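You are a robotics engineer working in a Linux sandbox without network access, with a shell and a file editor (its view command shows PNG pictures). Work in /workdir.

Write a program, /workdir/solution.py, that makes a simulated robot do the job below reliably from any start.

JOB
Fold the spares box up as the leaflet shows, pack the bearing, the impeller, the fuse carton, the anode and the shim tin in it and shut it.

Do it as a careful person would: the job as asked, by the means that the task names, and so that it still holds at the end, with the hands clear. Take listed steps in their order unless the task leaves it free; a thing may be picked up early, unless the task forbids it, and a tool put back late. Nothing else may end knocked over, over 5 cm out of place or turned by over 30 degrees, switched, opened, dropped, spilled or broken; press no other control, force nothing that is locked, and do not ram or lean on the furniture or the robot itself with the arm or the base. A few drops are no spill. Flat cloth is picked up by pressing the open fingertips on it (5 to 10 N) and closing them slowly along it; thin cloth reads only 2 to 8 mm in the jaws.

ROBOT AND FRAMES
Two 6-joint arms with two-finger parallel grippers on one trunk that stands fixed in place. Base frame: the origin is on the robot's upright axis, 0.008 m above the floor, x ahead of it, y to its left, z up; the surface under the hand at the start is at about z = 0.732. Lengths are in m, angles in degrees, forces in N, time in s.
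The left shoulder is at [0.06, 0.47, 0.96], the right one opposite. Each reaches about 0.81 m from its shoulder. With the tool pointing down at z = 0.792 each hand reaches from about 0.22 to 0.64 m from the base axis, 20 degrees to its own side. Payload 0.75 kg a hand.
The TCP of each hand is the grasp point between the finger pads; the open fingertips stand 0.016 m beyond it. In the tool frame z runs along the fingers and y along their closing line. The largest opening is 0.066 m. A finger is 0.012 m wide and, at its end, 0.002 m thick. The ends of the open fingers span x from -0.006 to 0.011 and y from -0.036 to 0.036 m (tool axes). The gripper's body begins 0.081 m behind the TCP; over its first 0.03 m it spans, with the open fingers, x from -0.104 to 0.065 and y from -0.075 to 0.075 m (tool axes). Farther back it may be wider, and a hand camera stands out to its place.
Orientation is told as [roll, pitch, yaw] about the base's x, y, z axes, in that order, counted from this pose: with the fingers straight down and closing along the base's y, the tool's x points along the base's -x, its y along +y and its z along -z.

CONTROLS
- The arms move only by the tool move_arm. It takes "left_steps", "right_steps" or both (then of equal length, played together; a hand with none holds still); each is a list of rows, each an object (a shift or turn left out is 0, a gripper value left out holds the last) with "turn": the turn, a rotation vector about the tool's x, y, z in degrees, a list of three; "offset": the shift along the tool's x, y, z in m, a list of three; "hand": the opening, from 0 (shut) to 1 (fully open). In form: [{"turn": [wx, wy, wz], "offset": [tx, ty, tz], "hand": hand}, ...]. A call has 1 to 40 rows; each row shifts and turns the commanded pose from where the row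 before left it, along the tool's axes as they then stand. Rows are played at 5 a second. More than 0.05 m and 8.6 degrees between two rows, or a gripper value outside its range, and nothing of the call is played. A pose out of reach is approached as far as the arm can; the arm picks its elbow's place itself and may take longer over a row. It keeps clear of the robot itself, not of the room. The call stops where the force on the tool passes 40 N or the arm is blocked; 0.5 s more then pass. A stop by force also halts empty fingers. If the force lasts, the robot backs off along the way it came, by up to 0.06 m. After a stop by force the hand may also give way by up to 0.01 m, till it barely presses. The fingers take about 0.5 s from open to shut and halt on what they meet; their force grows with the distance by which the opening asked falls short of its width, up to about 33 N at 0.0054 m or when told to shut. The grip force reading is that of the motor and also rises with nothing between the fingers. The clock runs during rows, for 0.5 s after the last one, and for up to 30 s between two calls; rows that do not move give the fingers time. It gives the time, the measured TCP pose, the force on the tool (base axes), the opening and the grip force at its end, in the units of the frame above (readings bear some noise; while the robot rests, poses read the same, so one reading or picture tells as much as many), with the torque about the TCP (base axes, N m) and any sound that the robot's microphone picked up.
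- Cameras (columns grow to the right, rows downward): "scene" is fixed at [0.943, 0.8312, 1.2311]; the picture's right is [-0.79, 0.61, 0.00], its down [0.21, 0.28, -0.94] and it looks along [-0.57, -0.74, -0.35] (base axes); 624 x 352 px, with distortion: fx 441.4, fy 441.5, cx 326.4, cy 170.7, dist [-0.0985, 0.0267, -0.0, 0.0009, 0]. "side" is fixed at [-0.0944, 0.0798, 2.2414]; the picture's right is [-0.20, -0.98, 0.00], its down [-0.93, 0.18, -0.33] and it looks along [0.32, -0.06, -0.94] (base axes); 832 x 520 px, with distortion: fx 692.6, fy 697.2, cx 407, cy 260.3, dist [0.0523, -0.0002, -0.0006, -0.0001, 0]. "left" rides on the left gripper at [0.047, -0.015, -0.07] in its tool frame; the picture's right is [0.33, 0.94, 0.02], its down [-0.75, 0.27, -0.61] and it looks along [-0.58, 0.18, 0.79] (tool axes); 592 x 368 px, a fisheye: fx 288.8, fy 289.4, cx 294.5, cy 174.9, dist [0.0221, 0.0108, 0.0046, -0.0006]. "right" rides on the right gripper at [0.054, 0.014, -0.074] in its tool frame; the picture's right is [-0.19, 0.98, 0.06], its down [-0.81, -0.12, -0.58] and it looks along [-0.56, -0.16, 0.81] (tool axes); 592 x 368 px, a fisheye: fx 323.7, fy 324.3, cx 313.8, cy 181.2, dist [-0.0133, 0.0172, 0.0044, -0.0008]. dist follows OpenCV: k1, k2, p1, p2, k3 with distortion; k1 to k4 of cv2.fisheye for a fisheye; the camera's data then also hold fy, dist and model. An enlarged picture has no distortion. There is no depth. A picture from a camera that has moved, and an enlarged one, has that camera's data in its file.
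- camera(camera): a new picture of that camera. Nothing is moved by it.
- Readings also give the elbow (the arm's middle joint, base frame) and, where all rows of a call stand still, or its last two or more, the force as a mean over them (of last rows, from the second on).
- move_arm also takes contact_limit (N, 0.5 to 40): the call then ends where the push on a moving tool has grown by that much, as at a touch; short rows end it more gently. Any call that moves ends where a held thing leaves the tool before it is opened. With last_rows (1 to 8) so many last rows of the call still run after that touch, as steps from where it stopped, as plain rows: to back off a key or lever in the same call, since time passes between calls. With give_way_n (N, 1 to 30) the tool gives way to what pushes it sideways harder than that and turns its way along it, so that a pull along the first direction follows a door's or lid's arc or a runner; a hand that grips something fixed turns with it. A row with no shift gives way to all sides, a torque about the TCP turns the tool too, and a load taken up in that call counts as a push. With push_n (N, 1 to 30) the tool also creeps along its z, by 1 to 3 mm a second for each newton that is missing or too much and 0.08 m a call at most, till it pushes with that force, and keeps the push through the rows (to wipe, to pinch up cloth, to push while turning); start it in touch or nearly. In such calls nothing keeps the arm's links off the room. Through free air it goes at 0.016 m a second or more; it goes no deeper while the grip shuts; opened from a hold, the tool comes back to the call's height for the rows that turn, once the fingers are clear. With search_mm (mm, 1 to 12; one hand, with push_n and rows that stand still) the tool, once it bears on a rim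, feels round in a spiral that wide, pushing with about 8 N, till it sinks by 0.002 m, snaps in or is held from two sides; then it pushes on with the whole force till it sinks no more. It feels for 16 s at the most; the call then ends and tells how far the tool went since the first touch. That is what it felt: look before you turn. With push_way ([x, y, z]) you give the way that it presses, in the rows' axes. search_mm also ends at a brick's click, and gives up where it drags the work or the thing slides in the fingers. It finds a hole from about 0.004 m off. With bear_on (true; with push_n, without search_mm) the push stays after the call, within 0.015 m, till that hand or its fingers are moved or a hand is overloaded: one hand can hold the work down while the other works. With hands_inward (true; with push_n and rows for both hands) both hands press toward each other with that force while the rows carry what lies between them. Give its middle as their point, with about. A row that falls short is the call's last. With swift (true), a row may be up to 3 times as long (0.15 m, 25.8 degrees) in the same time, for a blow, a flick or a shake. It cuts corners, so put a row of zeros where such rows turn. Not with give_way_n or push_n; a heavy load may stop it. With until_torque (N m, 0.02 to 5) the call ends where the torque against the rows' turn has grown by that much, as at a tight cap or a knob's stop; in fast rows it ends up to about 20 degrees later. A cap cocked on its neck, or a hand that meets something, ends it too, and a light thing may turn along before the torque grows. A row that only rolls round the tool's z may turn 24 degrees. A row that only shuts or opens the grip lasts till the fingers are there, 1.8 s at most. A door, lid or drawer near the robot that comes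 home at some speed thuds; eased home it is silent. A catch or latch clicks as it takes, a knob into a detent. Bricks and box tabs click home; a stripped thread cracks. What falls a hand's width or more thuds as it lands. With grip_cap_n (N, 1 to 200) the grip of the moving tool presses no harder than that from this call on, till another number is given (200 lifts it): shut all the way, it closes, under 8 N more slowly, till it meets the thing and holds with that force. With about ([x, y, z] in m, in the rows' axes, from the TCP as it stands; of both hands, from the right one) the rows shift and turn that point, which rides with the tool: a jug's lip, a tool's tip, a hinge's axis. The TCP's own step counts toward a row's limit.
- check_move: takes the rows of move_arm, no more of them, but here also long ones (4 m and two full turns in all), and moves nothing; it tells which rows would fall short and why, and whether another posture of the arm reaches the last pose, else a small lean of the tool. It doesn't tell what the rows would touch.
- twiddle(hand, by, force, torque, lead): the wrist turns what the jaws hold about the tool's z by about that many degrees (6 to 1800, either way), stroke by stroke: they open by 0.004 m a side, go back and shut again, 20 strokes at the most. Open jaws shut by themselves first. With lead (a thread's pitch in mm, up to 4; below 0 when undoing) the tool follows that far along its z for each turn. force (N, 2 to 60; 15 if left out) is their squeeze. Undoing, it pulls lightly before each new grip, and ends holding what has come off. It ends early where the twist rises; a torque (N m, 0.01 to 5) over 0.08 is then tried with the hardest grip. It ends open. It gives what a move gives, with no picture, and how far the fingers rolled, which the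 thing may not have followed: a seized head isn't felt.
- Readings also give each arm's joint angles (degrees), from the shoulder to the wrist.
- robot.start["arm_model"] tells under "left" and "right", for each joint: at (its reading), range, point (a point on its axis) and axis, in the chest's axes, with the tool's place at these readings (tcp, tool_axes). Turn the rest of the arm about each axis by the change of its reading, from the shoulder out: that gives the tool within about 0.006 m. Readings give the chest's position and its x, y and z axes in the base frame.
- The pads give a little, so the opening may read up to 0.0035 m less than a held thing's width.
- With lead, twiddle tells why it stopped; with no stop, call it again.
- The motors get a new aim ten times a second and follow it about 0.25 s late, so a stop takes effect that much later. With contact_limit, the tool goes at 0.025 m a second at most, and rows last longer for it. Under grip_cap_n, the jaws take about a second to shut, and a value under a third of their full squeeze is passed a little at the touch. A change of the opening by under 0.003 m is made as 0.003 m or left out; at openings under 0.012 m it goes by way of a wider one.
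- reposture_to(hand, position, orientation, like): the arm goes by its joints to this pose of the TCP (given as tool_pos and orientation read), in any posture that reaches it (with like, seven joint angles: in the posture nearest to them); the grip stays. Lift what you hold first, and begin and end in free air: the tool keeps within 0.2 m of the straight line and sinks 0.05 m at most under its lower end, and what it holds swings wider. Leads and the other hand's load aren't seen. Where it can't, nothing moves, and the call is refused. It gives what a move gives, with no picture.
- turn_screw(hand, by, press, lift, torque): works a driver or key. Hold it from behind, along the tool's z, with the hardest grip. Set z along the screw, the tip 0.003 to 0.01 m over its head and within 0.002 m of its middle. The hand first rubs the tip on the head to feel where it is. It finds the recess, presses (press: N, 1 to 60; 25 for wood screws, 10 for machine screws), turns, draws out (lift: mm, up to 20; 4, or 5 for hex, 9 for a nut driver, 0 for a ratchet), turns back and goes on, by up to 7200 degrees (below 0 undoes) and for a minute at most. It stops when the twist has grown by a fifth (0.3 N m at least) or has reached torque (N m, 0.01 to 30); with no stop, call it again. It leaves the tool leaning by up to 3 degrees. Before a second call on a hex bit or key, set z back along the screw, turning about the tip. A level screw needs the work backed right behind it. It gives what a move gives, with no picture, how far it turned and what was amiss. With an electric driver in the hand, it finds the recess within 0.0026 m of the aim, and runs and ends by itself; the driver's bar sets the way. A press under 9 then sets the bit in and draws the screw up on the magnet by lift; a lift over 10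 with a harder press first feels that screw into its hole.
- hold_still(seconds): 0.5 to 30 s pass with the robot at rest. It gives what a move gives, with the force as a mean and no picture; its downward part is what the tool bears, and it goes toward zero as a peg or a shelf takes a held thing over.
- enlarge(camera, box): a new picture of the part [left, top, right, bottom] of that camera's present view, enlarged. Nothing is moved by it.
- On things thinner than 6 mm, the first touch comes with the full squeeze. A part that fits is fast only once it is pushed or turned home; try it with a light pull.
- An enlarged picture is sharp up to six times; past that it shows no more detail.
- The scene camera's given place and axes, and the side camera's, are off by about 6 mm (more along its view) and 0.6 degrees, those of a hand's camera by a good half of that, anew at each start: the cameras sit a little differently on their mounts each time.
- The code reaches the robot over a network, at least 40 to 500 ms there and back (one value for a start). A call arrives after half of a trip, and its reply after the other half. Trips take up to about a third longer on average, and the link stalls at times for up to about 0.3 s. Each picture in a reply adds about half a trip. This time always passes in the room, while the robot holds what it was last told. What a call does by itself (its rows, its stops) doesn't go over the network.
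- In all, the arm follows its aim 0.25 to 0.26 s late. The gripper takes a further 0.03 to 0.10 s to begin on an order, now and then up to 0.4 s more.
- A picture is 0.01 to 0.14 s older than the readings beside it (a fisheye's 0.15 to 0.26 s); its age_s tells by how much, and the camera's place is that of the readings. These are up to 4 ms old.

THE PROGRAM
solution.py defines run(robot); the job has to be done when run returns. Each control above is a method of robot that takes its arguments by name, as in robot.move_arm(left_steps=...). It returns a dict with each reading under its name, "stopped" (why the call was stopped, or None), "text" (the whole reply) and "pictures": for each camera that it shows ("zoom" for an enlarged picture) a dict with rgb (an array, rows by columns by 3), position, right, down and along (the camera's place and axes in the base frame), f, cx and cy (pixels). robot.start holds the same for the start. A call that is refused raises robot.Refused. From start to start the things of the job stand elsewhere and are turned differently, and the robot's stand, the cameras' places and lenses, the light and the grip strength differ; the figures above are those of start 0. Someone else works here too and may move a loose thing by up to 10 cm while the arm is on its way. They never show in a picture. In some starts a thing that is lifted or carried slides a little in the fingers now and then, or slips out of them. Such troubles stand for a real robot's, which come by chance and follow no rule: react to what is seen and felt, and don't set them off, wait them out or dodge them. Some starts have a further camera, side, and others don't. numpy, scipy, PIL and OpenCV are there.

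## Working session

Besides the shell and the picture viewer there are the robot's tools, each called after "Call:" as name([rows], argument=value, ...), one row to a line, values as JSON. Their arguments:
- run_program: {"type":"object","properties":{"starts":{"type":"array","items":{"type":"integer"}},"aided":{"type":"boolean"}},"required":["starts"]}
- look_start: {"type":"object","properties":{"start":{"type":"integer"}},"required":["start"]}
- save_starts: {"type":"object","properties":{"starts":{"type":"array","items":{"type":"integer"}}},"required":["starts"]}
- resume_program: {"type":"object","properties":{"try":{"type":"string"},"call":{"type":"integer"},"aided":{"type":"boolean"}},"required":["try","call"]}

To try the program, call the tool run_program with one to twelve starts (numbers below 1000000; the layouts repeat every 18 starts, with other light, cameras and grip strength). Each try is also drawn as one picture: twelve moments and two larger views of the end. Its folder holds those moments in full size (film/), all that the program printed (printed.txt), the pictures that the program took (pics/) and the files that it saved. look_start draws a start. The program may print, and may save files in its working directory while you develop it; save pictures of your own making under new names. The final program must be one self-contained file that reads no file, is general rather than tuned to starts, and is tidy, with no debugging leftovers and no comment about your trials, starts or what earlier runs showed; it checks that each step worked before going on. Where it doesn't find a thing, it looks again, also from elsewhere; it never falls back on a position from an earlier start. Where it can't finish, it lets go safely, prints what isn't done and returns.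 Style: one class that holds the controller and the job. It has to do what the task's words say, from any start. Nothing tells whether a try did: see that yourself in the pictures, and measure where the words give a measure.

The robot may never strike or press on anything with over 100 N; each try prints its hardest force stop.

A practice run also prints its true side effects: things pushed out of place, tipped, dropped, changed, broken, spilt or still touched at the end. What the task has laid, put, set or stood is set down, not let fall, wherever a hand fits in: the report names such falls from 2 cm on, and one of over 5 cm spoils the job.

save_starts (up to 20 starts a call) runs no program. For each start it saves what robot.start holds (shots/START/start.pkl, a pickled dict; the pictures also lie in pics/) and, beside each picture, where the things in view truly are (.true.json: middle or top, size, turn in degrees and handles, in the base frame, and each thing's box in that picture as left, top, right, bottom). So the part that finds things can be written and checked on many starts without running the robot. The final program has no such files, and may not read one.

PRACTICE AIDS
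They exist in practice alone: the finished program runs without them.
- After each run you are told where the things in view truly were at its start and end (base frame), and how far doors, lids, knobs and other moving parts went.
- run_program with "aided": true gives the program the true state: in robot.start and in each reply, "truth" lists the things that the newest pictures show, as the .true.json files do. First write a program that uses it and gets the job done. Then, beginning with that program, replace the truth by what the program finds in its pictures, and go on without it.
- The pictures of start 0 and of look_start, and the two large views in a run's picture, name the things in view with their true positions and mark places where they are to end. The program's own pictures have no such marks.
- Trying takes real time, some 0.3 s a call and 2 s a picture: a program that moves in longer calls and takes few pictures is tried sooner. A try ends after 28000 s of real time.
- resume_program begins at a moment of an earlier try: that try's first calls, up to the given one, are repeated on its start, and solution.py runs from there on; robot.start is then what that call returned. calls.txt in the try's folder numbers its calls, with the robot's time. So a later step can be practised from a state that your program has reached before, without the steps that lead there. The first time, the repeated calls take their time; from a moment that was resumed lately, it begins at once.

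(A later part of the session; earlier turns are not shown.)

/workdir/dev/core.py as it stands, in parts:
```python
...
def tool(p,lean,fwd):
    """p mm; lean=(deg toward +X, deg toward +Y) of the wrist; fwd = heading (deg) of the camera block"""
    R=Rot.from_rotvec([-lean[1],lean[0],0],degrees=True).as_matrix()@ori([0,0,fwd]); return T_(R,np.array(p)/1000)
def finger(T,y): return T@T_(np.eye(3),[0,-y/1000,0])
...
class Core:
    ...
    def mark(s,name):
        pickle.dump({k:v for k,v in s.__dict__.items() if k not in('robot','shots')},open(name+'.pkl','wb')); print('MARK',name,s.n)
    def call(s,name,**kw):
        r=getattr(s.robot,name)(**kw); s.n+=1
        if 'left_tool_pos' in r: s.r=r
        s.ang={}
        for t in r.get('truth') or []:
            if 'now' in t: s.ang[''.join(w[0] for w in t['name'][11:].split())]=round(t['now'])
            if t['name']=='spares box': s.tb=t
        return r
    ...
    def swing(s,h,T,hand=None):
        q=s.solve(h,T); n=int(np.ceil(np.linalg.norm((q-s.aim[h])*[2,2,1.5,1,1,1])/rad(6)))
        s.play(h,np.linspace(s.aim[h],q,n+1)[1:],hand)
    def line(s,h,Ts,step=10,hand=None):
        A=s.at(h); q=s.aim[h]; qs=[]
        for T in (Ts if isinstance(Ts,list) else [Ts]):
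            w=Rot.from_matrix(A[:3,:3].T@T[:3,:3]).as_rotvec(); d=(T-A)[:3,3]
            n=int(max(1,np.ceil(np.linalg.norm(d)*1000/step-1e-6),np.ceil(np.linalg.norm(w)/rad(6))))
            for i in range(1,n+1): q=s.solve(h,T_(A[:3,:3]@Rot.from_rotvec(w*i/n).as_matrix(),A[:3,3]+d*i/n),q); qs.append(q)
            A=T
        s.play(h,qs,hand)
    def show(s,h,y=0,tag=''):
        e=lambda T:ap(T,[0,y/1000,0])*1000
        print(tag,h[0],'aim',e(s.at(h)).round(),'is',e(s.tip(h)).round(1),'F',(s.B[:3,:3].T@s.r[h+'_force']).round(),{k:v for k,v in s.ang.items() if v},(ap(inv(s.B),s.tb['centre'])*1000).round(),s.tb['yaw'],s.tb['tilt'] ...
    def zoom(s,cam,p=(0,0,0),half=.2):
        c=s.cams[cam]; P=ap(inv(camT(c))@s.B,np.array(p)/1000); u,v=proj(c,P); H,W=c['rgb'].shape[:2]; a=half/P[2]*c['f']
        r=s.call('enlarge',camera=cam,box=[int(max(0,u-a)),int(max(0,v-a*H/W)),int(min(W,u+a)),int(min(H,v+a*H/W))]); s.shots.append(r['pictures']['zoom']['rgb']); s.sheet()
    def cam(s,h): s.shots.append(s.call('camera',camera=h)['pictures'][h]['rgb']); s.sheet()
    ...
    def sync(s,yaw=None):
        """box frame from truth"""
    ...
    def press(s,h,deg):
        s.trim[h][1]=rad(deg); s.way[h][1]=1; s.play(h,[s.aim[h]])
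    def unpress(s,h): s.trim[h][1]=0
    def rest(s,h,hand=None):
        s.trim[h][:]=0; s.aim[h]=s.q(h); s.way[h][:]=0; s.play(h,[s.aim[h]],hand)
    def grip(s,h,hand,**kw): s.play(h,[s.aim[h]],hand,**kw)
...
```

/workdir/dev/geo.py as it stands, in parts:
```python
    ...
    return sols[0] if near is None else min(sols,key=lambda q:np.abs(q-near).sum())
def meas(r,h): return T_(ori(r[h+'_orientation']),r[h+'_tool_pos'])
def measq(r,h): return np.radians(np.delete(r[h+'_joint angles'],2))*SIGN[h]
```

Call:
run_program(starts=[9], aided=true)

```text
start 9: the program ran to its end; ended at 47 s after 27 calls; force stops 0; side effects: none; picture: runs/012_start9/film.png
truly, at the start (base frame, m): spares box middle [0.381, -0.103, 0.743], turned 21.0 degrees; bearing middle [0.384, -0.399, 0.752], turned 77.0 degrees; spares box inside top [0.38, -0.101, 0.744], turned 21.0 degrees; impeller middle [0.495, -0.364, 0.752], turned 123.0 degrees; fuse carton middle [0.675, -0.428, 0.751], turned -122.0 degrees; anode middle [0.54, 0.221, 0.751], turned 127.0 degrees; shim tin middle [0.339, 0.292, 0.752], turned -120.0 degrees; spares box lid middle [0.308, 0.091, 0.743], turned to 0.0 degrees (shut 90.0, open 0.0); spares box back wall middle [0.343, -0.003, 0.743], turned to -0.0 degrees (shut 90.0, open 0.0); spares box inner wall middle [0.438, -0.254, 0.743], turned to -0.0 degrees (shut 90.0, open 0.0); spares box right lid wing middle [0.411, 0.133, 0.743], turned to 0.0 degrees (shut 90.0, open 0.0); spares box wall top middle [0.428, -0.228, 0.743], turned to -0.0 degrees (shut 90.0, open 0.0); spares box left front ear middle [0.305, -0.246, 0.743], turned to -0.0 degrees (shut 90.0, open 0.0); spares box right back ear middle [0.457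, 0.039, 0.743], turned to 0.0 degrees (shut 90.0, open 0.0); spares box front wall middle [0.418, -0.202, 0.743], turned to -0.0 degrees (shut 90.0, open 0.0); spares box lid flap middle [0.274, 0.182, 0.743], turned to 0.0 degrees (shut 90.0, open 0.0)
truly, at the end (base frame, m): spares box middle [0.385, -0.095, 0.743], turned 19.0 degrees; bearing middle [0.384, -0.399, 0.752], turned 77.0 degrees; spares box inside top [0.385, -0.094, 0.745], turned 19.0 degrees; impeller middle [0.495, -0.364, 0.752], turned 123.0 degrees; fuse carton middle [0.675, -0.428, 0.751], turned -122.0 degrees; anode middle [0.54, 0.221, 0.751], turned 127.0 degrees; shim tin middle [0.339, 0.292, 0.752], turned -120.0 degrees; spares box left side middle [0.271, -0.135, 0.745], turned to 3.9 degrees (shut 90.0, open 0.0); spares box left front ear middle [0.307, -0.237, 0.745], turned to 0.0 degrees (shut 90.0, open 0.0); spares box left back ear middle [0.236, -0.036, 0.745], turned to 0.0 degrees (shut 90.0, open 0.0); spares box front wall middle [0.421, -0.196, 0.743], turned to 0.0 degrees (shut 90.0, open 0.0); spares box back wall middle [0.35, 0.005, 0.743], turned to 0.0 degrees (shut 90.0, open 0.0); spares box wall top middle [0.43, -0.222, 0.743], turned to -0.0 degrees (shut 90.0, open 0.0); spares box inner wall middle [0.439, -0.248, 0.743], turned to -0.0 degrees (shut 90.0, open 0.0); spares box left lid wing middle [0.211, 0.066, 0.743], turned to 0.0 degrees (shut 90.0, open 0.0); spares box right side middle [0.5, -0.055, 0.743], turned to 0.0 degrees (shut 90.0, open 0.0)
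truly, parts that move: spares box lid turns from 90 (shut) to 0 (open) degrees: 0 at the start, 0 to 0 on the way, 0 at the end; spares box back wall turns from 90 (shut) to 0 (open) degrees: -0 at the start, -0 to -0 on the way, 0 at the end; spares box inner wall turns from 90 (shut) to 0 (open) degrees: -0 at the start, -0 to -0 on the way, -0 at the end; spares box right lid wing turns from 90 (shut) to 0 (open) degrees: 0 at the start, 0 to 0 on the way, 0 at the end; spares box wall top turns from 90 (shut) to 0 (open) degrees: -0 at the start, -0 to -0 on the way, -0 at the end; spares box left front ear turns from 90 (shut) to 0 (open) degrees: -0 at the start, -0 to -0 on the way, 0 at the end; spares box right back ear turns from 90 (shut) to 0 (open) degrees: 0 at the start, 0 to 0 on the way, 0 at the end; spares box front wall turns from 90 (shut) to 0 (open) degrees: -0 at the start, -0 to -0 on the way, 0 at the end
MARK a 3
 r aim [-151.  -10.    2.] is [-152.3  -10.4   -0.3] F [ 1. -0. 12.] {} [-0.  0.  0.] 21.0 0
 r aim [-85. -10.   4.] is [-86.4 -10.1   1.8] F [ 1. -0. 12.] {} [-0.  0.  0.] 21.0 0
(56.599999999999994, 5.1) r aim [-146.  -10.    2.] is [-145.7  -10.5   -0.2] F [ 1. -0. 12.] {} [-2. -0.  0.] 20.0 0
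0.0562 r aim [-90. -10.   3.] is [-89.4 -10.7   1.9] F [-11.  -9.  11.] {'ls': 8} [-2. -0.  0.] 20.0 0
0.0464 r aim [-94. -10.   4.] is [-92.9 -10.7   2.3] F [-7. -6.  7.] {} [-4. -0.  0.] 20.0 0
 r aim [-151.  -10.    2.] is [-152.   -11.2   -0.4] F [-7. -8. 20.] {} [-0.  0.  0.] 20.0 0
 r aim [-85. -10.   4.] is [-86.1 -11.2   1.9] F [-7. -8. 20.] {} [-0.  0.  0.] 20.0 0
(56.9, 6.5) r aim [-146.  -10.    2.] is [-145.2  -11.6   -0.3] F [-4. -5. 20.] {} [-2. -0.  0.] 20.0 0
0.0566 r aim [-90. -10.   3.] is [-88.6 -11.8   1.9] F [-12.  -9.  19.] {'ls': 9} [-2. -0.  0.] 20.0 0
0.0464 r aim [-94. -10.   4.] is [-91.2 -12.    2.1] F [-7. -8. 16.] {'ls': 3} [-4.  0.  0.] 20.0 0
 r aim [-151.  -10.    2.] is [-151.9  -10.4   -0.5] F [-4. -4. 16.] {'ls': 3} [1. 0. 0.] 20.0 0
 r aim [-85. -10.   4.] is [-86.  -10.5   1.8] F [-4. -4. 16.] {'ls': 3} [1. 0. 0.] 20.0 0
(56.2, 4.6) r aim [-146.  -10.    2.] is [-145.3  -10.5   -0.4] F [-4. -5. 11.] {'ls': 3} [-2.  0.  0.] 20.0 0
0.0558 r aim [-90. -10.   3.] is [-89.  -11.1   2. ] F [-10.  -7.  12.] {'ls': 12} [-2.  0.  0.] 20.0 0
0.0429 r aim [-96. -10.   5.] is [-93.6 -11.    2.2] F [-3. -3.  8.] {'ls': 4} [-5.  0.  0.] 19.0 0
```

View /workdir/runs/012_start9/sheet.png

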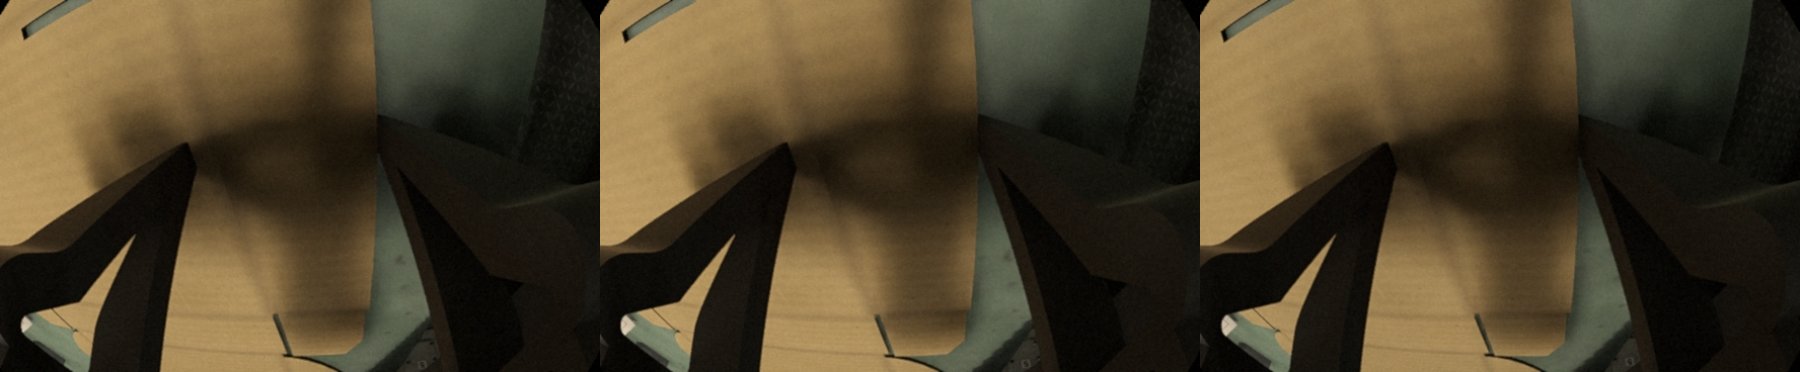

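```bash
cd /workdir && cat > solution.py <<'E'
import sys; sys.path.insert(0,'/workdir/dev')
from core import *
def run(robot):
    s=Core(robot,'/workdir/runs/012_start9/a.pkl'); h='right'
    P=lambda x,z,l,w:finger(tool([x,-10,z],[l,0],90),-w/2)
    for cap,pr in((9,1.8),(15,1.8),(25,2.4)):
        s.line(h,[P(-85,14,-2,66),P(-85,4,-2,66)],hand=1); s.press(h,pr)
        s.grip(h,0,grip_cap_n=cap); w=s.r['right_opening']*1000; s.show(h,w/2,(w,s.r['right_grip_force'])); o=[]; last=0
        for a in (1,4,6,8,10,12,14,17,20,25,30,35,40,45):
            s.line(h,P(-118+w/2,3,a,s.r['right_opening']*1000)); o.append((a,s.ang.get('ls'),round(s.r['right_opening']*1000,1),s.r['right_grip_force'],round(s.r['right_force'][2])))
            if s.ang.get('ls',99)<last-2: break
            last=s.ang.get('ls',last)
        else: print(*o); break
        print(*o)
        s.unpress(h); s.line(h,P(-85,30,-2,66),hand=1); s.sync()
    else: return
    s.cam(h); s.zoom('scene'); s.mark('b')
    s.unpress(h); s.line(h,P(-85,30,45,66),hand=1); s.show(h); s.line(h,P(-85,60,0,66)); s.cam(h); s.show(h)
    s.call('hold_still',seconds=10); s.show(h)
E
```

```text
(no output)
```

Call:
resume_program(try="012_start9", call=3, aided=true)

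```text
start 9: the program ran to its end; ended at 78 s after 49 calls; force stops 1, the hardest at 44 N; side effects: sb box is still touched; picture: runs/013_start9/film.png
truly, at the start (base frame, m): spares box middle [0.381, -0.103, 0.743], turned 21.0 degrees; bearing middle [0.384, -0.399, 0.752], turned 77.0 degrees; spares box inside top [0.38, -0.101, 0.744], turned 21.0 degrees; impeller middle [0.495, -0.364, 0.752], turned 123.0 degrees; fuse carton middle [0.675, -0.428, 0.751], turned -122.0 degrees; anode middle [0.54, 0.221, 0.751], turned 127.0 degrees; shim tin middle [0.339, 0.292, 0.752], turned -120.0 degrees; spares box lid middle [0.308, 0.091, 0.743], turned to 0.0 degrees (shut 90.0, open 0.0); spares box back wall middle [0.343, -0.003, 0.743], turned to -0.0 degrees (shut 90.0, open 0.0); spares box inner wall middle [0.438, -0.254, 0.743], turned to -0.0 degrees (shut 90.0, open 0.0); spares box right lid wing middle [0.411, 0.133, 0.743], turned to 0.0 degrees (shut 90.0, open 0.0); spares box wall top middle [0.428, -0.228, 0.743], turned to -0.0 degrees (shut 90.0, open 0.0); spares box left front ear middle [0.305, -0.246, 0.743], turned to -0.0 degrees (shut 90.0, open 0.0); spares box right back ear middle [0.457, 0.039, 0.743], turned to 0.0 degrees (shut 90.0, open 0.0); spares box front wall middle [0.418, -0.202, 0.743], turned to -0.0 degrees (shut 90.0, open 0.0); spares box lid flap middle [0.274, 0.182, 0.743], turned to 0.0 degrees (shut 90.0, open 0.0)
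truly, at the end (base frame, m): spares box middle [0.352, -0.107, 0.891], turned 18.0 degrees; bearing middle [0.384, -0.399, 0.752], turned 77.0 degrees; spares box inside top [0.35, -0.105, 0.892], turned 18.0 degrees; impeller middle [0.495, -0.364, 0.752], turned 123.0 degrees; fuse carton middle [0.675, -0.428, 0.751], turned -122.0 degrees; anode middle [0.54, 0.221, 0.751], turned 127.0 degrees; shim tin middle [0.339, 0.292, 0.752], turned -120.0 degrees; spares box left side middle [0.292, -0.126, 0.79], turned to 23.1 degrees (shut 90.0, open 0.0); spares box left front ear middle [0.329, -0.227, 0.788], turned to 0.0 degrees (shut 90.0, open 0.0); spares box left back ear middle [0.256, -0.027, 0.792], turned to 0.0 degrees (shut 90.0, open 0.0); spares box front wall middle [0.388, -0.206, 0.89], turned to 0.1 degrees (shut 90.0, open 0.0); spares box back wall middle [0.316, -0.007, 0.893], turned to -1.7 degrees (shut 90.0, open 0.0); spares box wall top middle [0.398, -0.233, 0.889], turned to 0.0 degrees (shut 90.0, open 0.0); spares box inner wall middle [0.407, -0.258, 0.889], turned to -0.0 degrees (shut 90.0, open 0.0); spares box right side middle [0.404, -0.089, 0.999], turned to -0.0 degrees (shut 90.0, open 0.0); spares box left lid wing middle [0.236, 0.077, 0.794], turned to 0.3 degrees (shut 90.0, open 0.0)
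truly, parts that move: spares box lid turns from 90 (shut) to 0 (open) degrees: 0 at the start, 0 to 0 on the way, 0 at the end; spares box back wall turns from 90 (shut) to 0 (open) degrees: -0 at the start, -1.7 to -0 on the way, -1.7 at the end; spares box inner wall turns from 90 (shut) to 0 (open) degrees: -0 at the start, -0 to -0 on the way, -0 at the end; spares box right lid wing turns from 90 (shut) to 0 (open) degrees: 0 at the start, 0 to 0 on the way, 0 at the end; spares box wall top turns from 90 (shut) to 0 (open) degrees: -0 at the start, -0 to -0 on the way, 0 at the end; spares box left front ear turns from 90 (shut) to 0 (open) degrees: -0 at the start, -0 to -0 on the way, 0 at the end; spares box right back ear turns from 90 (shut) to 0 (open) degrees: 0 at the start, 0 to 0 on the way, 0 at the end; spares box front wall turns from 90 (shut) to 0 (open) degrees: -0 at the start, -0 to 0.1 on the way, 0.1 at the end
(56.599999999999994, 8.6) r aim [-146.  -10.    2.] is [-144.8  -11.    -0.5] F [-1. -3. 18.] {} [-1.  0.  0.] 21.0 0
(1, 4, 56.6, 8.2, 18) (4, 7, 56.2, 7.4, 18) (6, 10, 56.2, 7.2, 18) (8, 12, 56.2, 6.5, 18) (10, 14, 55.8, 6.1, 19) (12, 17, 55.8, 5.4, 18) (14, 1, 43.3, 1.1, 13)
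(55.4, 16.3) r aim [-146.  -10.    2.] is [-145.   -10.5   -0.3] F [-1. -1. 22.] {'ls': 1} [-2.  0.  0.] 20.0 0
(1, 5, 53.4, 15.9, 22) (4, 8, 53.4, 15.6, 22) (6, 11, 53.4, 15.5, 23) (8, 13, 53.4, 15.0, 21) (10, 15, 53.0, 14.2, 22) (12, 17, 53.0, 14.0, 20) (14, 19, 53.0, 13.4, 22) (17, 22, 50.3, 10.6, 23) (20, 3, 32.8, 0.0, 14)
(54.6, 22.2) r aim [-145.  -10.    2.] is [-144.9  -10.7   -0.3] F [-5. -4. 28.] {'ls': 4} [-2. -1.  0.] 20.0 0
(1, 8, 52.3, 22.7, 26) (4, 12, 52.3, 22.3, 26) (6, 13, 46.8, 22.3, 26) (8, 16, 45.2, 23.0, 28) (10, 18, 45.2, 23.4, 27) (12, 20, 45.2, 23.1, 26) (14, 22, 45.2, 23.4, 26) (17, 25, 45.2, 22.8, 27) (20, 28, 45.2, 22.6, 27) (25, 33, 45.2, 22.6, 27) (30, 38, 45.2, 22.6, 25) (35, 43, 45.2, 23.2, 26) (40, 48, 45.2, 23.0, 24) (45, 53, 44.5, 21.0, 24)
MARK b 48
STOP stopped in row 2 (right hand): the force on the tool passed its limit at 44 N (the readings are from after the stop); the commanded pose is now the measured one []
 r aim [-112.  -10.   27.] is [-112.5   -9.6   26.5] F [-11.  -4.   2.] {'ls': 23} [2. 1. 3.] 19.0 0
 r aim [-118.  -10.   60.] is [-114.3   -7.6   66.4] F [11.  8. -4.] {'ls': 23, 'bw': -2} [-28.   2. 139.] 18.0 52
 r aim [-118.  -10.   60.] is [-114.3   -8.4   65.7] F [12.  8. -5.] {'ls': 23, 'bw': -2} [-43.   1. 148.] 18.0 63
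```

View /workdir/runs/013_start9/sheet.png

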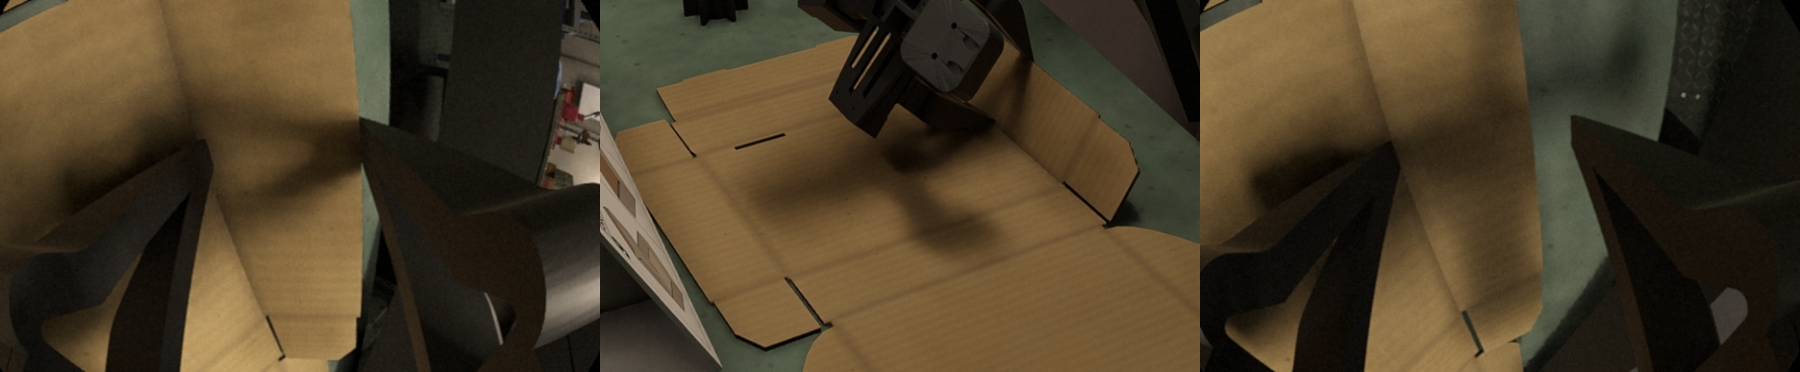

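```bash
cd /workdir
cat > solution.py <<'E'
import sys; sys.path.insert(0,'/workdir/dev')
from core import *
def run(robot):
    s=Core(robot,'/workdir/runs/012_start9/a.pkl'); h='right'
    P=lambda x,z,l,w,y=92:finger(tool([x,y,z],[-l,0],90),w/2)
    W=lambda:s.r['right_opening']*1000
    def rec(a): print((a,s.ang.get('rs'),round(W(),1),s.r['right_grip_force'],s.tb['tilt']),end=' ')
    s.line(h,[P(92,40,-2,60),P(92,14,-2,60),P(92,4,-2,60)],hand=60/66); s.press(h,1); s.show(h,30)
    s.grip(h,0,grip_cap_n=20); rec(0); s.show(h,W()/2); s.cam(h)
    for a in (5,10,15,20,30,40,50):
        s.line(h,P(100,1+a/20,a,W())); rec(a)
    s.cam(h); s.mark('b'); s.rest(h); s.grip(h,.85); rec('open')
    s.line(h,P(88,15,40,56)); rec('off'); s.line(h,[P(85,60,0,66),P(85,60,0,66,0)],hand=1); s.show(h); s.cam(h); s.sync(); s.mark('c')
E
```

```text
(no output)
```

Call:
resume_program(try="012_start9", call=3, aided=true)

```text
start 9: the program crashed; ended at 8 s after 0 calls; force stops 0; side effects: none; picture: runs/014_start9/film.png
truly, at the start (base frame, m): spares box middle [0.381, -0.103, 0.743], turned 21.0 degrees; bearing middle [0.384, -0.399, 0.752], turned 77.0 degrees; spares box inside top [0.38, -0.101, 0.744], turned 21.0 degrees; impeller middle [0.495, -0.364, 0.752], turned 123.0 degrees; fuse carton middle [0.675, -0.428, 0.751], turned -122.0 degrees; anode middle [0.54, 0.221, 0.751], turned 127.0 degrees; shim tin middle [0.339, 0.292, 0.752], turned -120.0 degrees; spares box lid middle [0.308, 0.091, 0.743], turned to 0.0 degrees (shut 90.0, open 0.0); spares box back wall middle [0.343, -0.003, 0.743], turned to -0.0 degrees (shut 90.0, open 0.0); spares box inner wall middle [0.438, -0.254, 0.743], turned to -0.0 degrees (shut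 90.0, open 0.0); spares box right lid wing middle [0.411, 0.133, 0.743], turned to 0.0 degrees (shut 90.0, open 0.0); spares box wall top middle [0.428, -0.228, 0.743], turned to -0.0 degrees (shut 90.0, open 0.0); spares box left front ear middle [0.305, -0.246, 0.743], turned to -0.0 degrees (shut 90.0, open 0.0); spares box right back ear middle [0.457, 0.039, 0.743], turned to 0.0 degrees (shut 90.0, open 0.0); spares box front wall middle [0.418, -0.202, 0.743], turned to -0.0 degrees (shut 90.0, open 0.0); spares box lid flap middle [0.274, 0.182, 0.743], turned to 0.0 degrees (shut 90.0, open 0.0)
truly, at the end (base frame, m): spares box middle [0.381, -0.103, 0.743], turned 21.0 degrees; bearing middle [0.384, -0.399, 0.752], turned 77.0 degrees; spares box inside top [0.38, -0.101, 0.744], turned 21.0 degrees; impeller middle [0.495, -0.364, 0.752], turned 123.0 degrees; fuse carton middle [0.675, -0.428, 0.751], turned -122.0 degrees; anode middle [0.54, 0.221, 0.751], turned 127.0 degrees; shim tin middle [0.339, 0.292, 0.752], turned -120.0 degrees; spares box left side middle [0.267, -0.145, 0.743], turned to 0.0 degrees (shut 90.0, open 0.0); spares box left front ear middle [0.305, -0.246, 0.743], turned to -0.0 degrees (shut 90.0, open 0.0); spares box left back ear middle [0.23, -0.046, 0.743], turned to 0.0 degrees (shut 90.0, open 0.0); spares box front wall middle [0.418, -0.202, 0.743], turned to -0.0 degrees (shut 90.0, open 0.0); spares box back wall middle [0.343, -0.003, 0.743], turned to -0.0 degrees (shut 90.0, open 0.0); spares box wall top middle [0.428, -0.228, 0.743], turned to -0.0 degrees (shut 90.0, open 0.0); spares box inner wall middle [0.438, -0.254, 0.743], turned to -0.0 degrees (shut 90.0, open 0.0); spares box left lid wing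 middle [0.203, 0.055, 0.743], turned to 0.0 degrees (shut 90.0, open 0.0); spares box right side middle [0.494, -0.06, 0.743], turned to 0.0 degrees (shut 90.0, open 0.0)
truly, parts that move: spares box lid turns from 90 (shut) to 0 (open) degrees: 0 at the start, 0 to 0 on the way, 0 at the end; spares box back wall turns from 90 (shut) to 0 (open) degrees: -0 at the start, -0 to -0 on the way, -0 at the end; spares box inner wall turns from 90 (shut) to 0 (open) degrees: -0 at the start, -0 to -0 on the way, -0 at the end; spares box right lid wing turns from 90 (shut) to 0 (open) degrees: 0 at the start, 0 to 0 on the way, 0 at the end; spares box wall top turns from 90 (shut) to 0 (open) degrees: -0 at the start, -0 to -0 on the way, -0 at the end; spares box left front ear turns from 90 (shut) to 0 (open) degrees: -0 at the start, -0 to -0 on the way, -0 at the end; spares box right back ear turns from 90 (shut) to 0 (open) degrees: 0 at the start, 0 to 0 on the way, 0 at the end; spares box front wall turns from 90 (shut) to 0 (open) degrees: -0 at the start, -0 to -0 on the way, -0 at the end
Traceback (most recent call last):
  File "solution.py", line 8, in run
    s.line(h,[P(92,40,-2,60),P(92,14,-2,60),P(92,4,-2,60)],hand=60/66); s.press(h,1); s.show(h,30)
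    ~~~~~~^^^^^^^^^^^^^^^^^^^^^^^^^^^^^^^^^^^^^^^^^^^^^^^^^^^^^^^^^^^^
  File "/workdir/dev/core.py", line 68, in line
    for i in range(1,n+1): q=s.solve(h,T_(A[:3,:3]@Rot.from_rotvec(w*i/n).as_matrix(),A[:3,3]+d*i/n),q); qs.append(q)
                             ~~~~~~~^^^^^^^^^^^^^^^^^^^^^^^^^^^^^^^^^^^^^^^^^^^^^^^^^^^^^^^^^^^^^^^^^^^
  File "/workdir/dev/core.py", line 42, in solve
    if q is None or (q<QLO+.1).any() or (q>QHI-.1).any(): raise Exception(f'reach {h} {T} {q if q is None else np.degrees(q)}')
                                                          ^^^^^^^^^^^^^^^^^^^^^^^^^^^^^^^^^^^^^^^^^^^^^^^^^^^^^^^^^^^^^^^^^^^^^
Exception: reach right [[-0.    -1.    -0.022  0.078]
 [-1.     0.    -0.     0.073]
 [-0.     0.022 -1.     0.039]
 [ 0.     0.     0.     1.   ]] [ 51.611  66.304  29.209   0.651  85.568 -59.046]
```

```bash
cd /workdir && cat > dev/dry.py <<'E'
"""kinematic dry run of solution.py (reach errors, typos)"""
import sys,os,pickle,runpy,io,contextlib,traceback
sys.path.insert(0,'/workdir/dev'); os.makedirs('/tmp/dry',exist_ok=True); os.chdir('/tmp/dry')
import core; from core import *
st=pickle.load(open('/workdir/shots/9/start.pkl','rb'))
def call(s,name,**kw):
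    r=dict(st); r['stopped']=None; r['text']=''; s.n+=1
    for h in HANDS:
        if h in getattr(s,'aim',{}):
            q=s.aim[h]-s.zero[h]; T=fk(h,q); r[h+'_tool_pos']=T[:3,3]; r[h+'_orientation']=rpy(T[:3,:3]); r[h+'_joint angles']=np.insert(np.degrees(q)*SIGN[h],2,0)
            r[h+'_opening']=s.r[h+'_opening']
            for row in kw.get(h+'_steps',[]):
                if 'hand' in row: r[h+'_opening']=.066*row['hand']
    s.r=r
    if hasattr(s,'B'): s.tb={'centre':list(s.B[:3,3]),'yaw':np.degrees(np.arctan2(s.B[1,0],s.B[0,0])),'tilt':0}
    r['truth']=[]; r['pictures']=dict(st['pictures'],zoom=st['pictures']['scene']); return r
Core.call=call
class R: start=st
try:
    with contextlib.redirect_stdout(io.StringIO()): runpy.run_path('/workdir/solution.py')['run'](R())
    print('dry ok')
except Exception as e:
    print([f.lineno for f in traceback.extract_tb(e.__traceback__) if 'solution' in f.filename],repr(e))
E
sed -i "s/(q<QLO+.1).any() or (q>QHI-.1).any(): raise Exception(f'reach {h} {T} /(q<QLO+.03).any() or (q>QHI-.03).any(): raise Exception(f'reach {h} {T[:3,3]} /" dev/core.py
sed -i 's/y=92:/y=-92:/' solution.py && python3 dev/dry.py
```

```text
dry ok
```

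Call:
resume_program(try="012_start9", call=3, aided=true)

```text
start 9: the program ran to its end; ended at 36 s after 18 calls; force stops 0; side effects: none; picture: runs/015_start9/film.png
truly, at the start (base frame, m): spares box middle [0.381, -0.103, 0.743], turned 21.0 degrees; bearing middle [0.384, -0.399, 0.752], turned 77.0 degrees; spares box inside top [0.38, -0.101, 0.744], turned 21.0 degrees; impeller middle [0.495, -0.364, 0.752], turned 123.0 degrees; fuse carton middle [0.675, -0.428, 0.751], turned -122.0 degrees; anode middle [0.54, 0.221, 0.751], turned 127.0 degrees; shim tin middle [0.339, 0.292, 0.752], turned -120.0 degrees; spares box lid middle [0.308, 0.091, 0.743], turned to 0.0 degrees (shut 90.0, open 0.0); spares box back wall middle [0.343, -0.003, 0.743], turned to -0.0 degrees (shut 90.0, open 0.0); spares box inner wall middle [0.438, -0.254, 0.743], turned to -0.0 degrees (shut 90.0, open 0.0); spares box right lid wing middle [0.411, 0.133, 0.743], turned to 0.0 degrees (shut 90.0, open 0.0); spares box wall top middle [0.428, -0.228, 0.743], turned to -0.0 degrees (shut 90.0, open 0.0); spares box left front ear middle [0.305, -0.246, 0.743], turned to -0.0 degrees (shut 90.0, open 0.0); spares box right back ear middle [0.457, 0.039, 0.743], turned to 0.0 degrees (shut 90.0, open 0.0); spares box front wall middle [0.418, -0.202, 0.743], turned to -0.0 degrees (shut 90.0, open 0.0); spares box lid flap middle [0.274, 0.182, 0.743], turned to 0.0 degrees (shut 90.0, open 0.0)
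truly, at the end (base frame, m): spares box middle [0.338, -0.114, 0.743], turned 16.0 degrees; bearing middle [0.384, -0.399, 0.752], turned 77.0 degrees; spares box inside top [0.337, -0.113, 0.745], turned 16.0 degrees; impeller middle [0.495, -0.364, 0.752], turned 123.0 degrees; fuse carton middle [0.675, -0.428, 0.751], turned -122.0 degrees; anode middle [0.54, 0.221, 0.751], turned 127.0 degrees; shim tin middle [0.339, 0.292, 0.752], turned -120.0 degrees; spares box right side middle [0.454, -0.08, 0.743], turned to -0.0 degrees (shut 90.0, open 0.0); spares box right back ear middle [0.424, 0.021, 0.743], turned to 0.0 degrees (shut 90.0, open 0.0); spares box right front ear middle [0.484, -0.183, 0.743], turned to 0.0 degrees (shut 90.0, open 0.0); leaflet middle [0.645, -0.083, 0.874], turned -76.0 degrees; spares box back wall middle [0.308, -0.012, 0.743], turned to -0.0 degrees (shut 90.0, open 0.0); spares box front wall middle [0.368, -0.216, 0.743], turned to 0.0 degrees (shut 90.0, open 0.0); spares box right lid wing middle [0.385, 0.119, 0.743], turned to 0.0 degrees (shut 90.0, open 0.0); spares box wall top middle [0.376, -0.243, 0.743], turned to 0.1 degrees (shut 90.0, open 0.0); spares box inner wall middle [0.383, -0.269, 0.743], turned to 0.0 degrees (shut 90.0, open 0.0)
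truly, parts that move: spares box lid turns from 90 (shut) to 0 (open) degrees: 0 at the start, 0 to 0 on the way, 0 at the end; spares box back wall turns from 90 (shut) to 0 (open) degrees: -0 at the start, -0 to -0 on the way, -0 at the end; spares box inner wall turns from 90 (shut) to 0 (open) degrees: -0 at the start, -0 to -0 on the way, 0 at the end; spares box right lid wing turns from 90 (shut) to 0 (open) degrees: 0 at the start, 0 to 0 on the way, 0 at the end; spares box wall top turns from 90 (shut) to 0 (open) degrees: -0 at the start, -0 to 0.1 on the way, 0.1 at the end; spares box left front ear turns from 90 (shut) to 0 (open) degrees: -0 at the start, -0 to -0 on the way, 0 at the end; spares box right back ear turns from 90 (shut) to 0 (open) degrees: 0 at the start, 0 to 0 on the way, 0 at the end; spares box front wall turns from 90 (shut) to 0 (open) degrees: -0 at the start, -0 to -0 on the way, 0 at the end
 r aim [ 92. -92.   4.] is [ 90.2 -91.    2.6] F [-19.  -4.  10.] {} [-0.  0.  0.] 21.0 0
(0, 0, 0.0, 5.5, 0)  r aim [122. -92.   3.] is [123.1 -92.    1.3] F [12.  4. 10.] {} [-18.  -2.   0.] 21.0 0
(5, 0, 0.0, 5.7, 0) (10, 0, 0.0, 5.5, 0) (15, 0, 0.0, 5.6, 0) (20, 0, 0.0, 6.1, 0) (30, 0, 0.0, 5.6, 0) (40, 0, 0.0, 5.5, 0) (50, 0, 0.0, 6.2, 0) MARK b 15
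('open', 0, 54.6, 0.1, 0) ('off', 0, 56.2, 0.0, 0)  r aim [118.  -0.  60.] is [116.8   0.8  59.8] F [-26. -13.  -0.] {} [-44.   5.   0.] 16.0 0
MARK c 21
```

View /workdir/runs/015_start9/sheet.png

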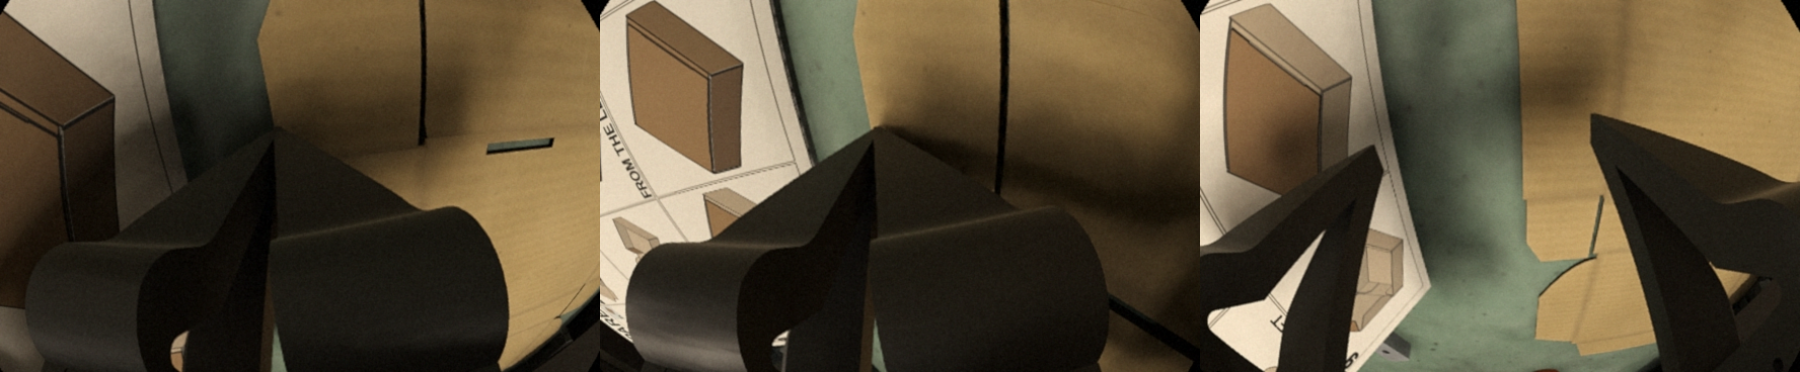

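```bash
cd /workdir
cat > solution.py <<'E'
import sys; sys.path.insert(0,'/workdir/dev')
from core import *
def run(robot):
    s=Core(robot,'/workdir/runs/012_start9/a.pkl'); h='right'
    W=lambda:s.r['right_opening']*1000
    for g,n,cap in((-1,'ls',11),(1,'rs',8)):
        P=lambda x,z,l,w:finger(tool([g*x,-30,z],[-g*l,0],90),g*w/2)
        def rec(a): print((a,s.ang.get(n),round(W(),1),s.r['right_grip_force'],round(s.r['right_force'][2]),s.tb['tilt']),end=' ')
        for k in range(4):
            s.line(h,[P(86,60,-2,66),P(86,14,-2,66),P(86,4,-2,66)],hand=1); s.press(h,1.8)
            s.grip(h,0,grip_cap_n=cap); rec(0); w=W()
            s.line(h,[P(119-w/2,3,a,w) for a in(4,10,16,22,28,34,40)],step=20); rec(40); s.cam(h)
            s.rest(h); s.line(h,P(119-w/2,10,40,w)); s.grip(h,1); rec('open')
            s.line(h,P(86,70,0,66)); rec('off'); print(); s.sync(); s.mark(n+str(k))
            if s.ang.get(n,0)>60: break
E
python3 dev/dry.py
```

```text
dry ok
```

Call:
resume_program(try="012_start9", call=3, aided=true)

```text
start 9: the program ran to its end; ended at 163 s after 80 calls; force stops 0; side effects: none; picture: runs/016_start9/film.png
truly, at the start (base frame, m): spares box middle [0.381, -0.103, 0.743], turned 21.0 degrees; bearing middle [0.384, -0.399, 0.752], turned 77.0 degrees; spares box inside top [0.38, -0.101, 0.744], turned 21.0 degrees; impeller middle [0.495, -0.364, 0.752], turned 123.0 degrees; fuse carton middle [0.675, -0.428, 0.751], turned -122.0 degrees; anode middle [0.54, 0.221, 0.751], turned 127.0 degrees; shim tin middle [0.339, 0.292, 0.752], turned -120.0 degrees; spares box lid middle [0.308, 0.091, 0.743], turned to 0.0 degrees (shut 90.0, open 0.0); spares box back wall middle [0.343, -0.003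, 0.743], turned to -0.0 degrees (shut 90.0, open 0.0); spares box inner wall middle [0.438, -0.254, 0.743], turned to -0.0 degrees (shut 90.0, open 0.0); spares box right lid wing middle [0.411, 0.133, 0.743], turned to 0.0 degrees (shut 90.0, open 0.0); spares box wall top middle [0.428, -0.228, 0.743], turned to -0.0 degrees (shut 90.0, open 0.0); spares box left front ear middle [0.305, -0.246, 0.743], turned to -0.0 degrees (shut 90.0, open 0.0); spares box right back ear middle [0.457, 0.039, 0.743], turned to 0.0 degrees (shut 90.0, open 0.0); spares box front wall middle [0.418, -0.202, 0.743], turned to -0.0 degrees (shut 90.0, open 0.0); spares box lid flap middle [0.274, 0.182, 0.743], turned to 0.0 degrees (shut 90.0, open 0.0)
truly, at the end (base frame, m): spares box middle [0.374, -0.103, 0.743], turned 21.0 degrees; bearing middle [0.384, -0.399, 0.752], turned 77.0 degrees; spares box inside top [0.374, -0.102, 0.745], turned 21.0 degrees; impeller middle [0.495, -0.364, 0.752], turned 123.0 degrees; fuse carton middle [0.675, -0.428, 0.751], turned -122.0 degrees; anode middle [0.54, 0.221, 0.751], turned 127.0 degrees; shim tin middle [0.339, 0.292, 0.752], turned -120.0 degrees; spares box right side middle [0.488, -0.061, 0.744], turned to 1.3 degrees (shut 90.0, open 0.0); spares box right front ear middle [0.525, -0.161, 0.744], turned to -0.0 degrees (shut 90.0, open 0.0); leaflet middle [0.642, -0.085, 0.874], turned -76.0 degrees; spares box right back ear middle [0.45, 0.038, 0.744], turned to 0.0 degrees (shut 90.0, open 0.0); spares box front wall middle [0.412, -0.203, 0.743], turned to 0.0 degrees (shut 90.0, open 0.0); spares box wall top middle [0.421, -0.229, 0.743], turned to 0.0 degrees (shut 90.0, open 0.0); spares box back wall middle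 [0.337, -0.004, 0.743], turned to -0.0 degrees (shut 90.0, open 0.0); spares box inner wall middle [0.431, -0.255, 0.743], turned to 0.0 degrees (shut 90.0, open 0.0); spares box right lid wing middle [0.404, 0.133, 0.743], turned to 0.0 degrees (shut 90.0, open 0.0)
truly, parts that move: spares box lid turns from 90 (shut) to 0 (open) degrees: 0 at the start, 0 to 0 on the way, 0 at the end; spares box back wall turns from 90 (shut) to 0 (open) degrees: -0 at the start, -0 to -0 on the way, -0 at the end; spares box inner wall turns from 90 (shut) to 0 (open) degrees: -0 at the start, -0 to -0 on the way, 0 at the end; spares box right lid wing turns from 90 (shut) to 0 (open) degrees: 0 at the start, 0 to 0 on the way, 0 at the end; spares box wall top turns from 90 (shut) to 0 (open) degrees: -0 at the start, -0 to -0 on the way, 0 at the end; spares box left front ear turns from 90 (shut) to 0 (open) degrees: -0 at the start, -0 to -0 on the way, 0 at the end; spares box right back ear turns from 90 (shut) to 0 (open) degrees: 0 at the start, 0 to 0 on the way, 0 at the end; spares box front wall turns from 90 (shut) to 0 (open) degrees: -0 at the start, -0 to -0 on the way, 0 at the end
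(0, 0, 55.8, 9.9, 17, 0) (40, 4, 28.9, 0.1, 8, 0) ('open', 4, 65.9, 0.0, -7, 0) ('off', 4, 65.9, 0.0, -4, 0) 
MARK ls0 13
STOP None ["right hand out of reach, approached as far as the arm can: row 1 (row 1: the arm would meet the robot's body; short by 0.01 m and 1.0 degrees)"]
(0, 4, 53.4, 9.2, 10, 0) (40, 6, 17.5, 0.1, 4, 0) ('open', 6, 65.9, 0.0, -6, 0) ('off', 6, 65.9, 0.1, -4, 0) 
MARK ls1 23
(0, 7, 46.0, 9.7, 9, 0) (40, 5, 12.9, 0.0, 4, 0) ('open', 5, 65.9, 0.1, -8, 0) ('off', 5, 65.9, 0.0, -4, 0) 
MARK ls2 33
(0, 6, 46.4, 9.4, 7, 0) (40, 6, 9.0, 0.1, 4, 0) ('open', 6, 65.9, 0.1, -6, 0) ('off', 6, 65.9, 0.0, -3, 0) 
MARK ls3 43
(0, 0, 59.7, 5.1, 10, 0) (40, 1, 15.2, 0.1, -9, 0) ('open', 1, 65.9, 0.1, -6, 0) ('off', 1, 65.9, 0.0, -1, 0) 
MARK rs0 53
(0, 1, 46.4, 5.8, 7, 0) (40, 0, 0.0, 25.4, -11, 0) ('open', 0, 65.9, 0.0, -7, 0) ('off', 0, 65.9, 0.1, -2, 0) 
MARK rs1 63
(0, 0, 59.3, 5.1, 11, 0) (40, 1, 21.1, 0.0, -10, 0) ('open', 1, 65.9, 0.1, -7, 0) ('off', 1, 65.9, 0.0, 0, 0) 
MARK rs2 73
(0, 2, 58.9, 9.1, 11, 0) (40, 1, 0.0, 26.3, -10, 0) ('open', 1, 65.9, 0.1, -6, 0) ('off', 1, 65.9, 0.0, 0, 0) 
MARK rs3 83
```

```bash
cd /workdir && cat > solution.py <<'E'
import sys; sys.path.insert(0,'/workdir/dev')
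from core import *
def run(robot):
    s=Core(robot,'/workdir/runs/013_start9/b.pkl'); h='right'; g=-1; n='ls'
    W=lambda:s.r['right_opening']*1000
    P=lambda x,z,l,w:finger(tool([g*x,-10,z],[-g*l,0],90),g*w/2)
    def rec(a): print((a,s.ang.get(n),round(W(),1),s.r['right_grip_force'],round(s.r['right_force'][2]),s.tb['tilt']),end=' ')
    s.swing('left',tool([-50,110,40],[0,40],-90),hand=1); s.line('left',tool([-50,110,5],[0,40],-90)); s.press('left',3)
    s.rest(h); rec('rest'); s.grip(h,.8); rec('open'); s.line(h,P(90,50,30,53)); rec('up'); s.cam(h); s.sync()
    s.line(h,[P(81,50,-5,66),P(81,14,-2,66),P(81,4,-2,66)],hand=1); s.press(h,1.8); rec('down'); s.mark('c')
    s.grip(h,0,grip_cap_n=9); rec(0); w=W()
    for a in (10,20,30):
        s.line(h,P(114-w/2,3,a,W())); rec(a)
    s.rest(h); s.line(h,P(90,10,30,W())); rec('lift'); s.grip(h,0,grip_cap_n=20); rec('shut'); s.cam(h)
    s.grip(h,1); rec('open'); s.line(h,P(80,60,0,66)); rec('off'); s.sync(); s.mark('d')
    s.line(h,P(80,10,-5,66)); rec('in')
    for w in (50,35,20,10,0): s.line(h,P(96-w/4,10,-5,w),hand=w/66); rec(w)
    for a in (0,15,30,45,55):
        Q=lambda a:P(96.6-10*np.sin(rad(a)),1.5+10*np.cos(rad(a)),a,0)
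        s.grip(h,0); s.line(h,Q(a)); print(); rec(a); s.line(h,Q(max(-5,a-35)),hand=.6); s.grip(h,1); rec('free')
    s.cam(h); s.call('hold_still',seconds=20); rec('20s'); s.mark('e')
E
python3 dev/dry.py
```

```text
[20] Exception('reach right [-0.088 -0.01   0.007] [ 43.751  72.621  40.79   21.994 117.324 -65.193]')
```

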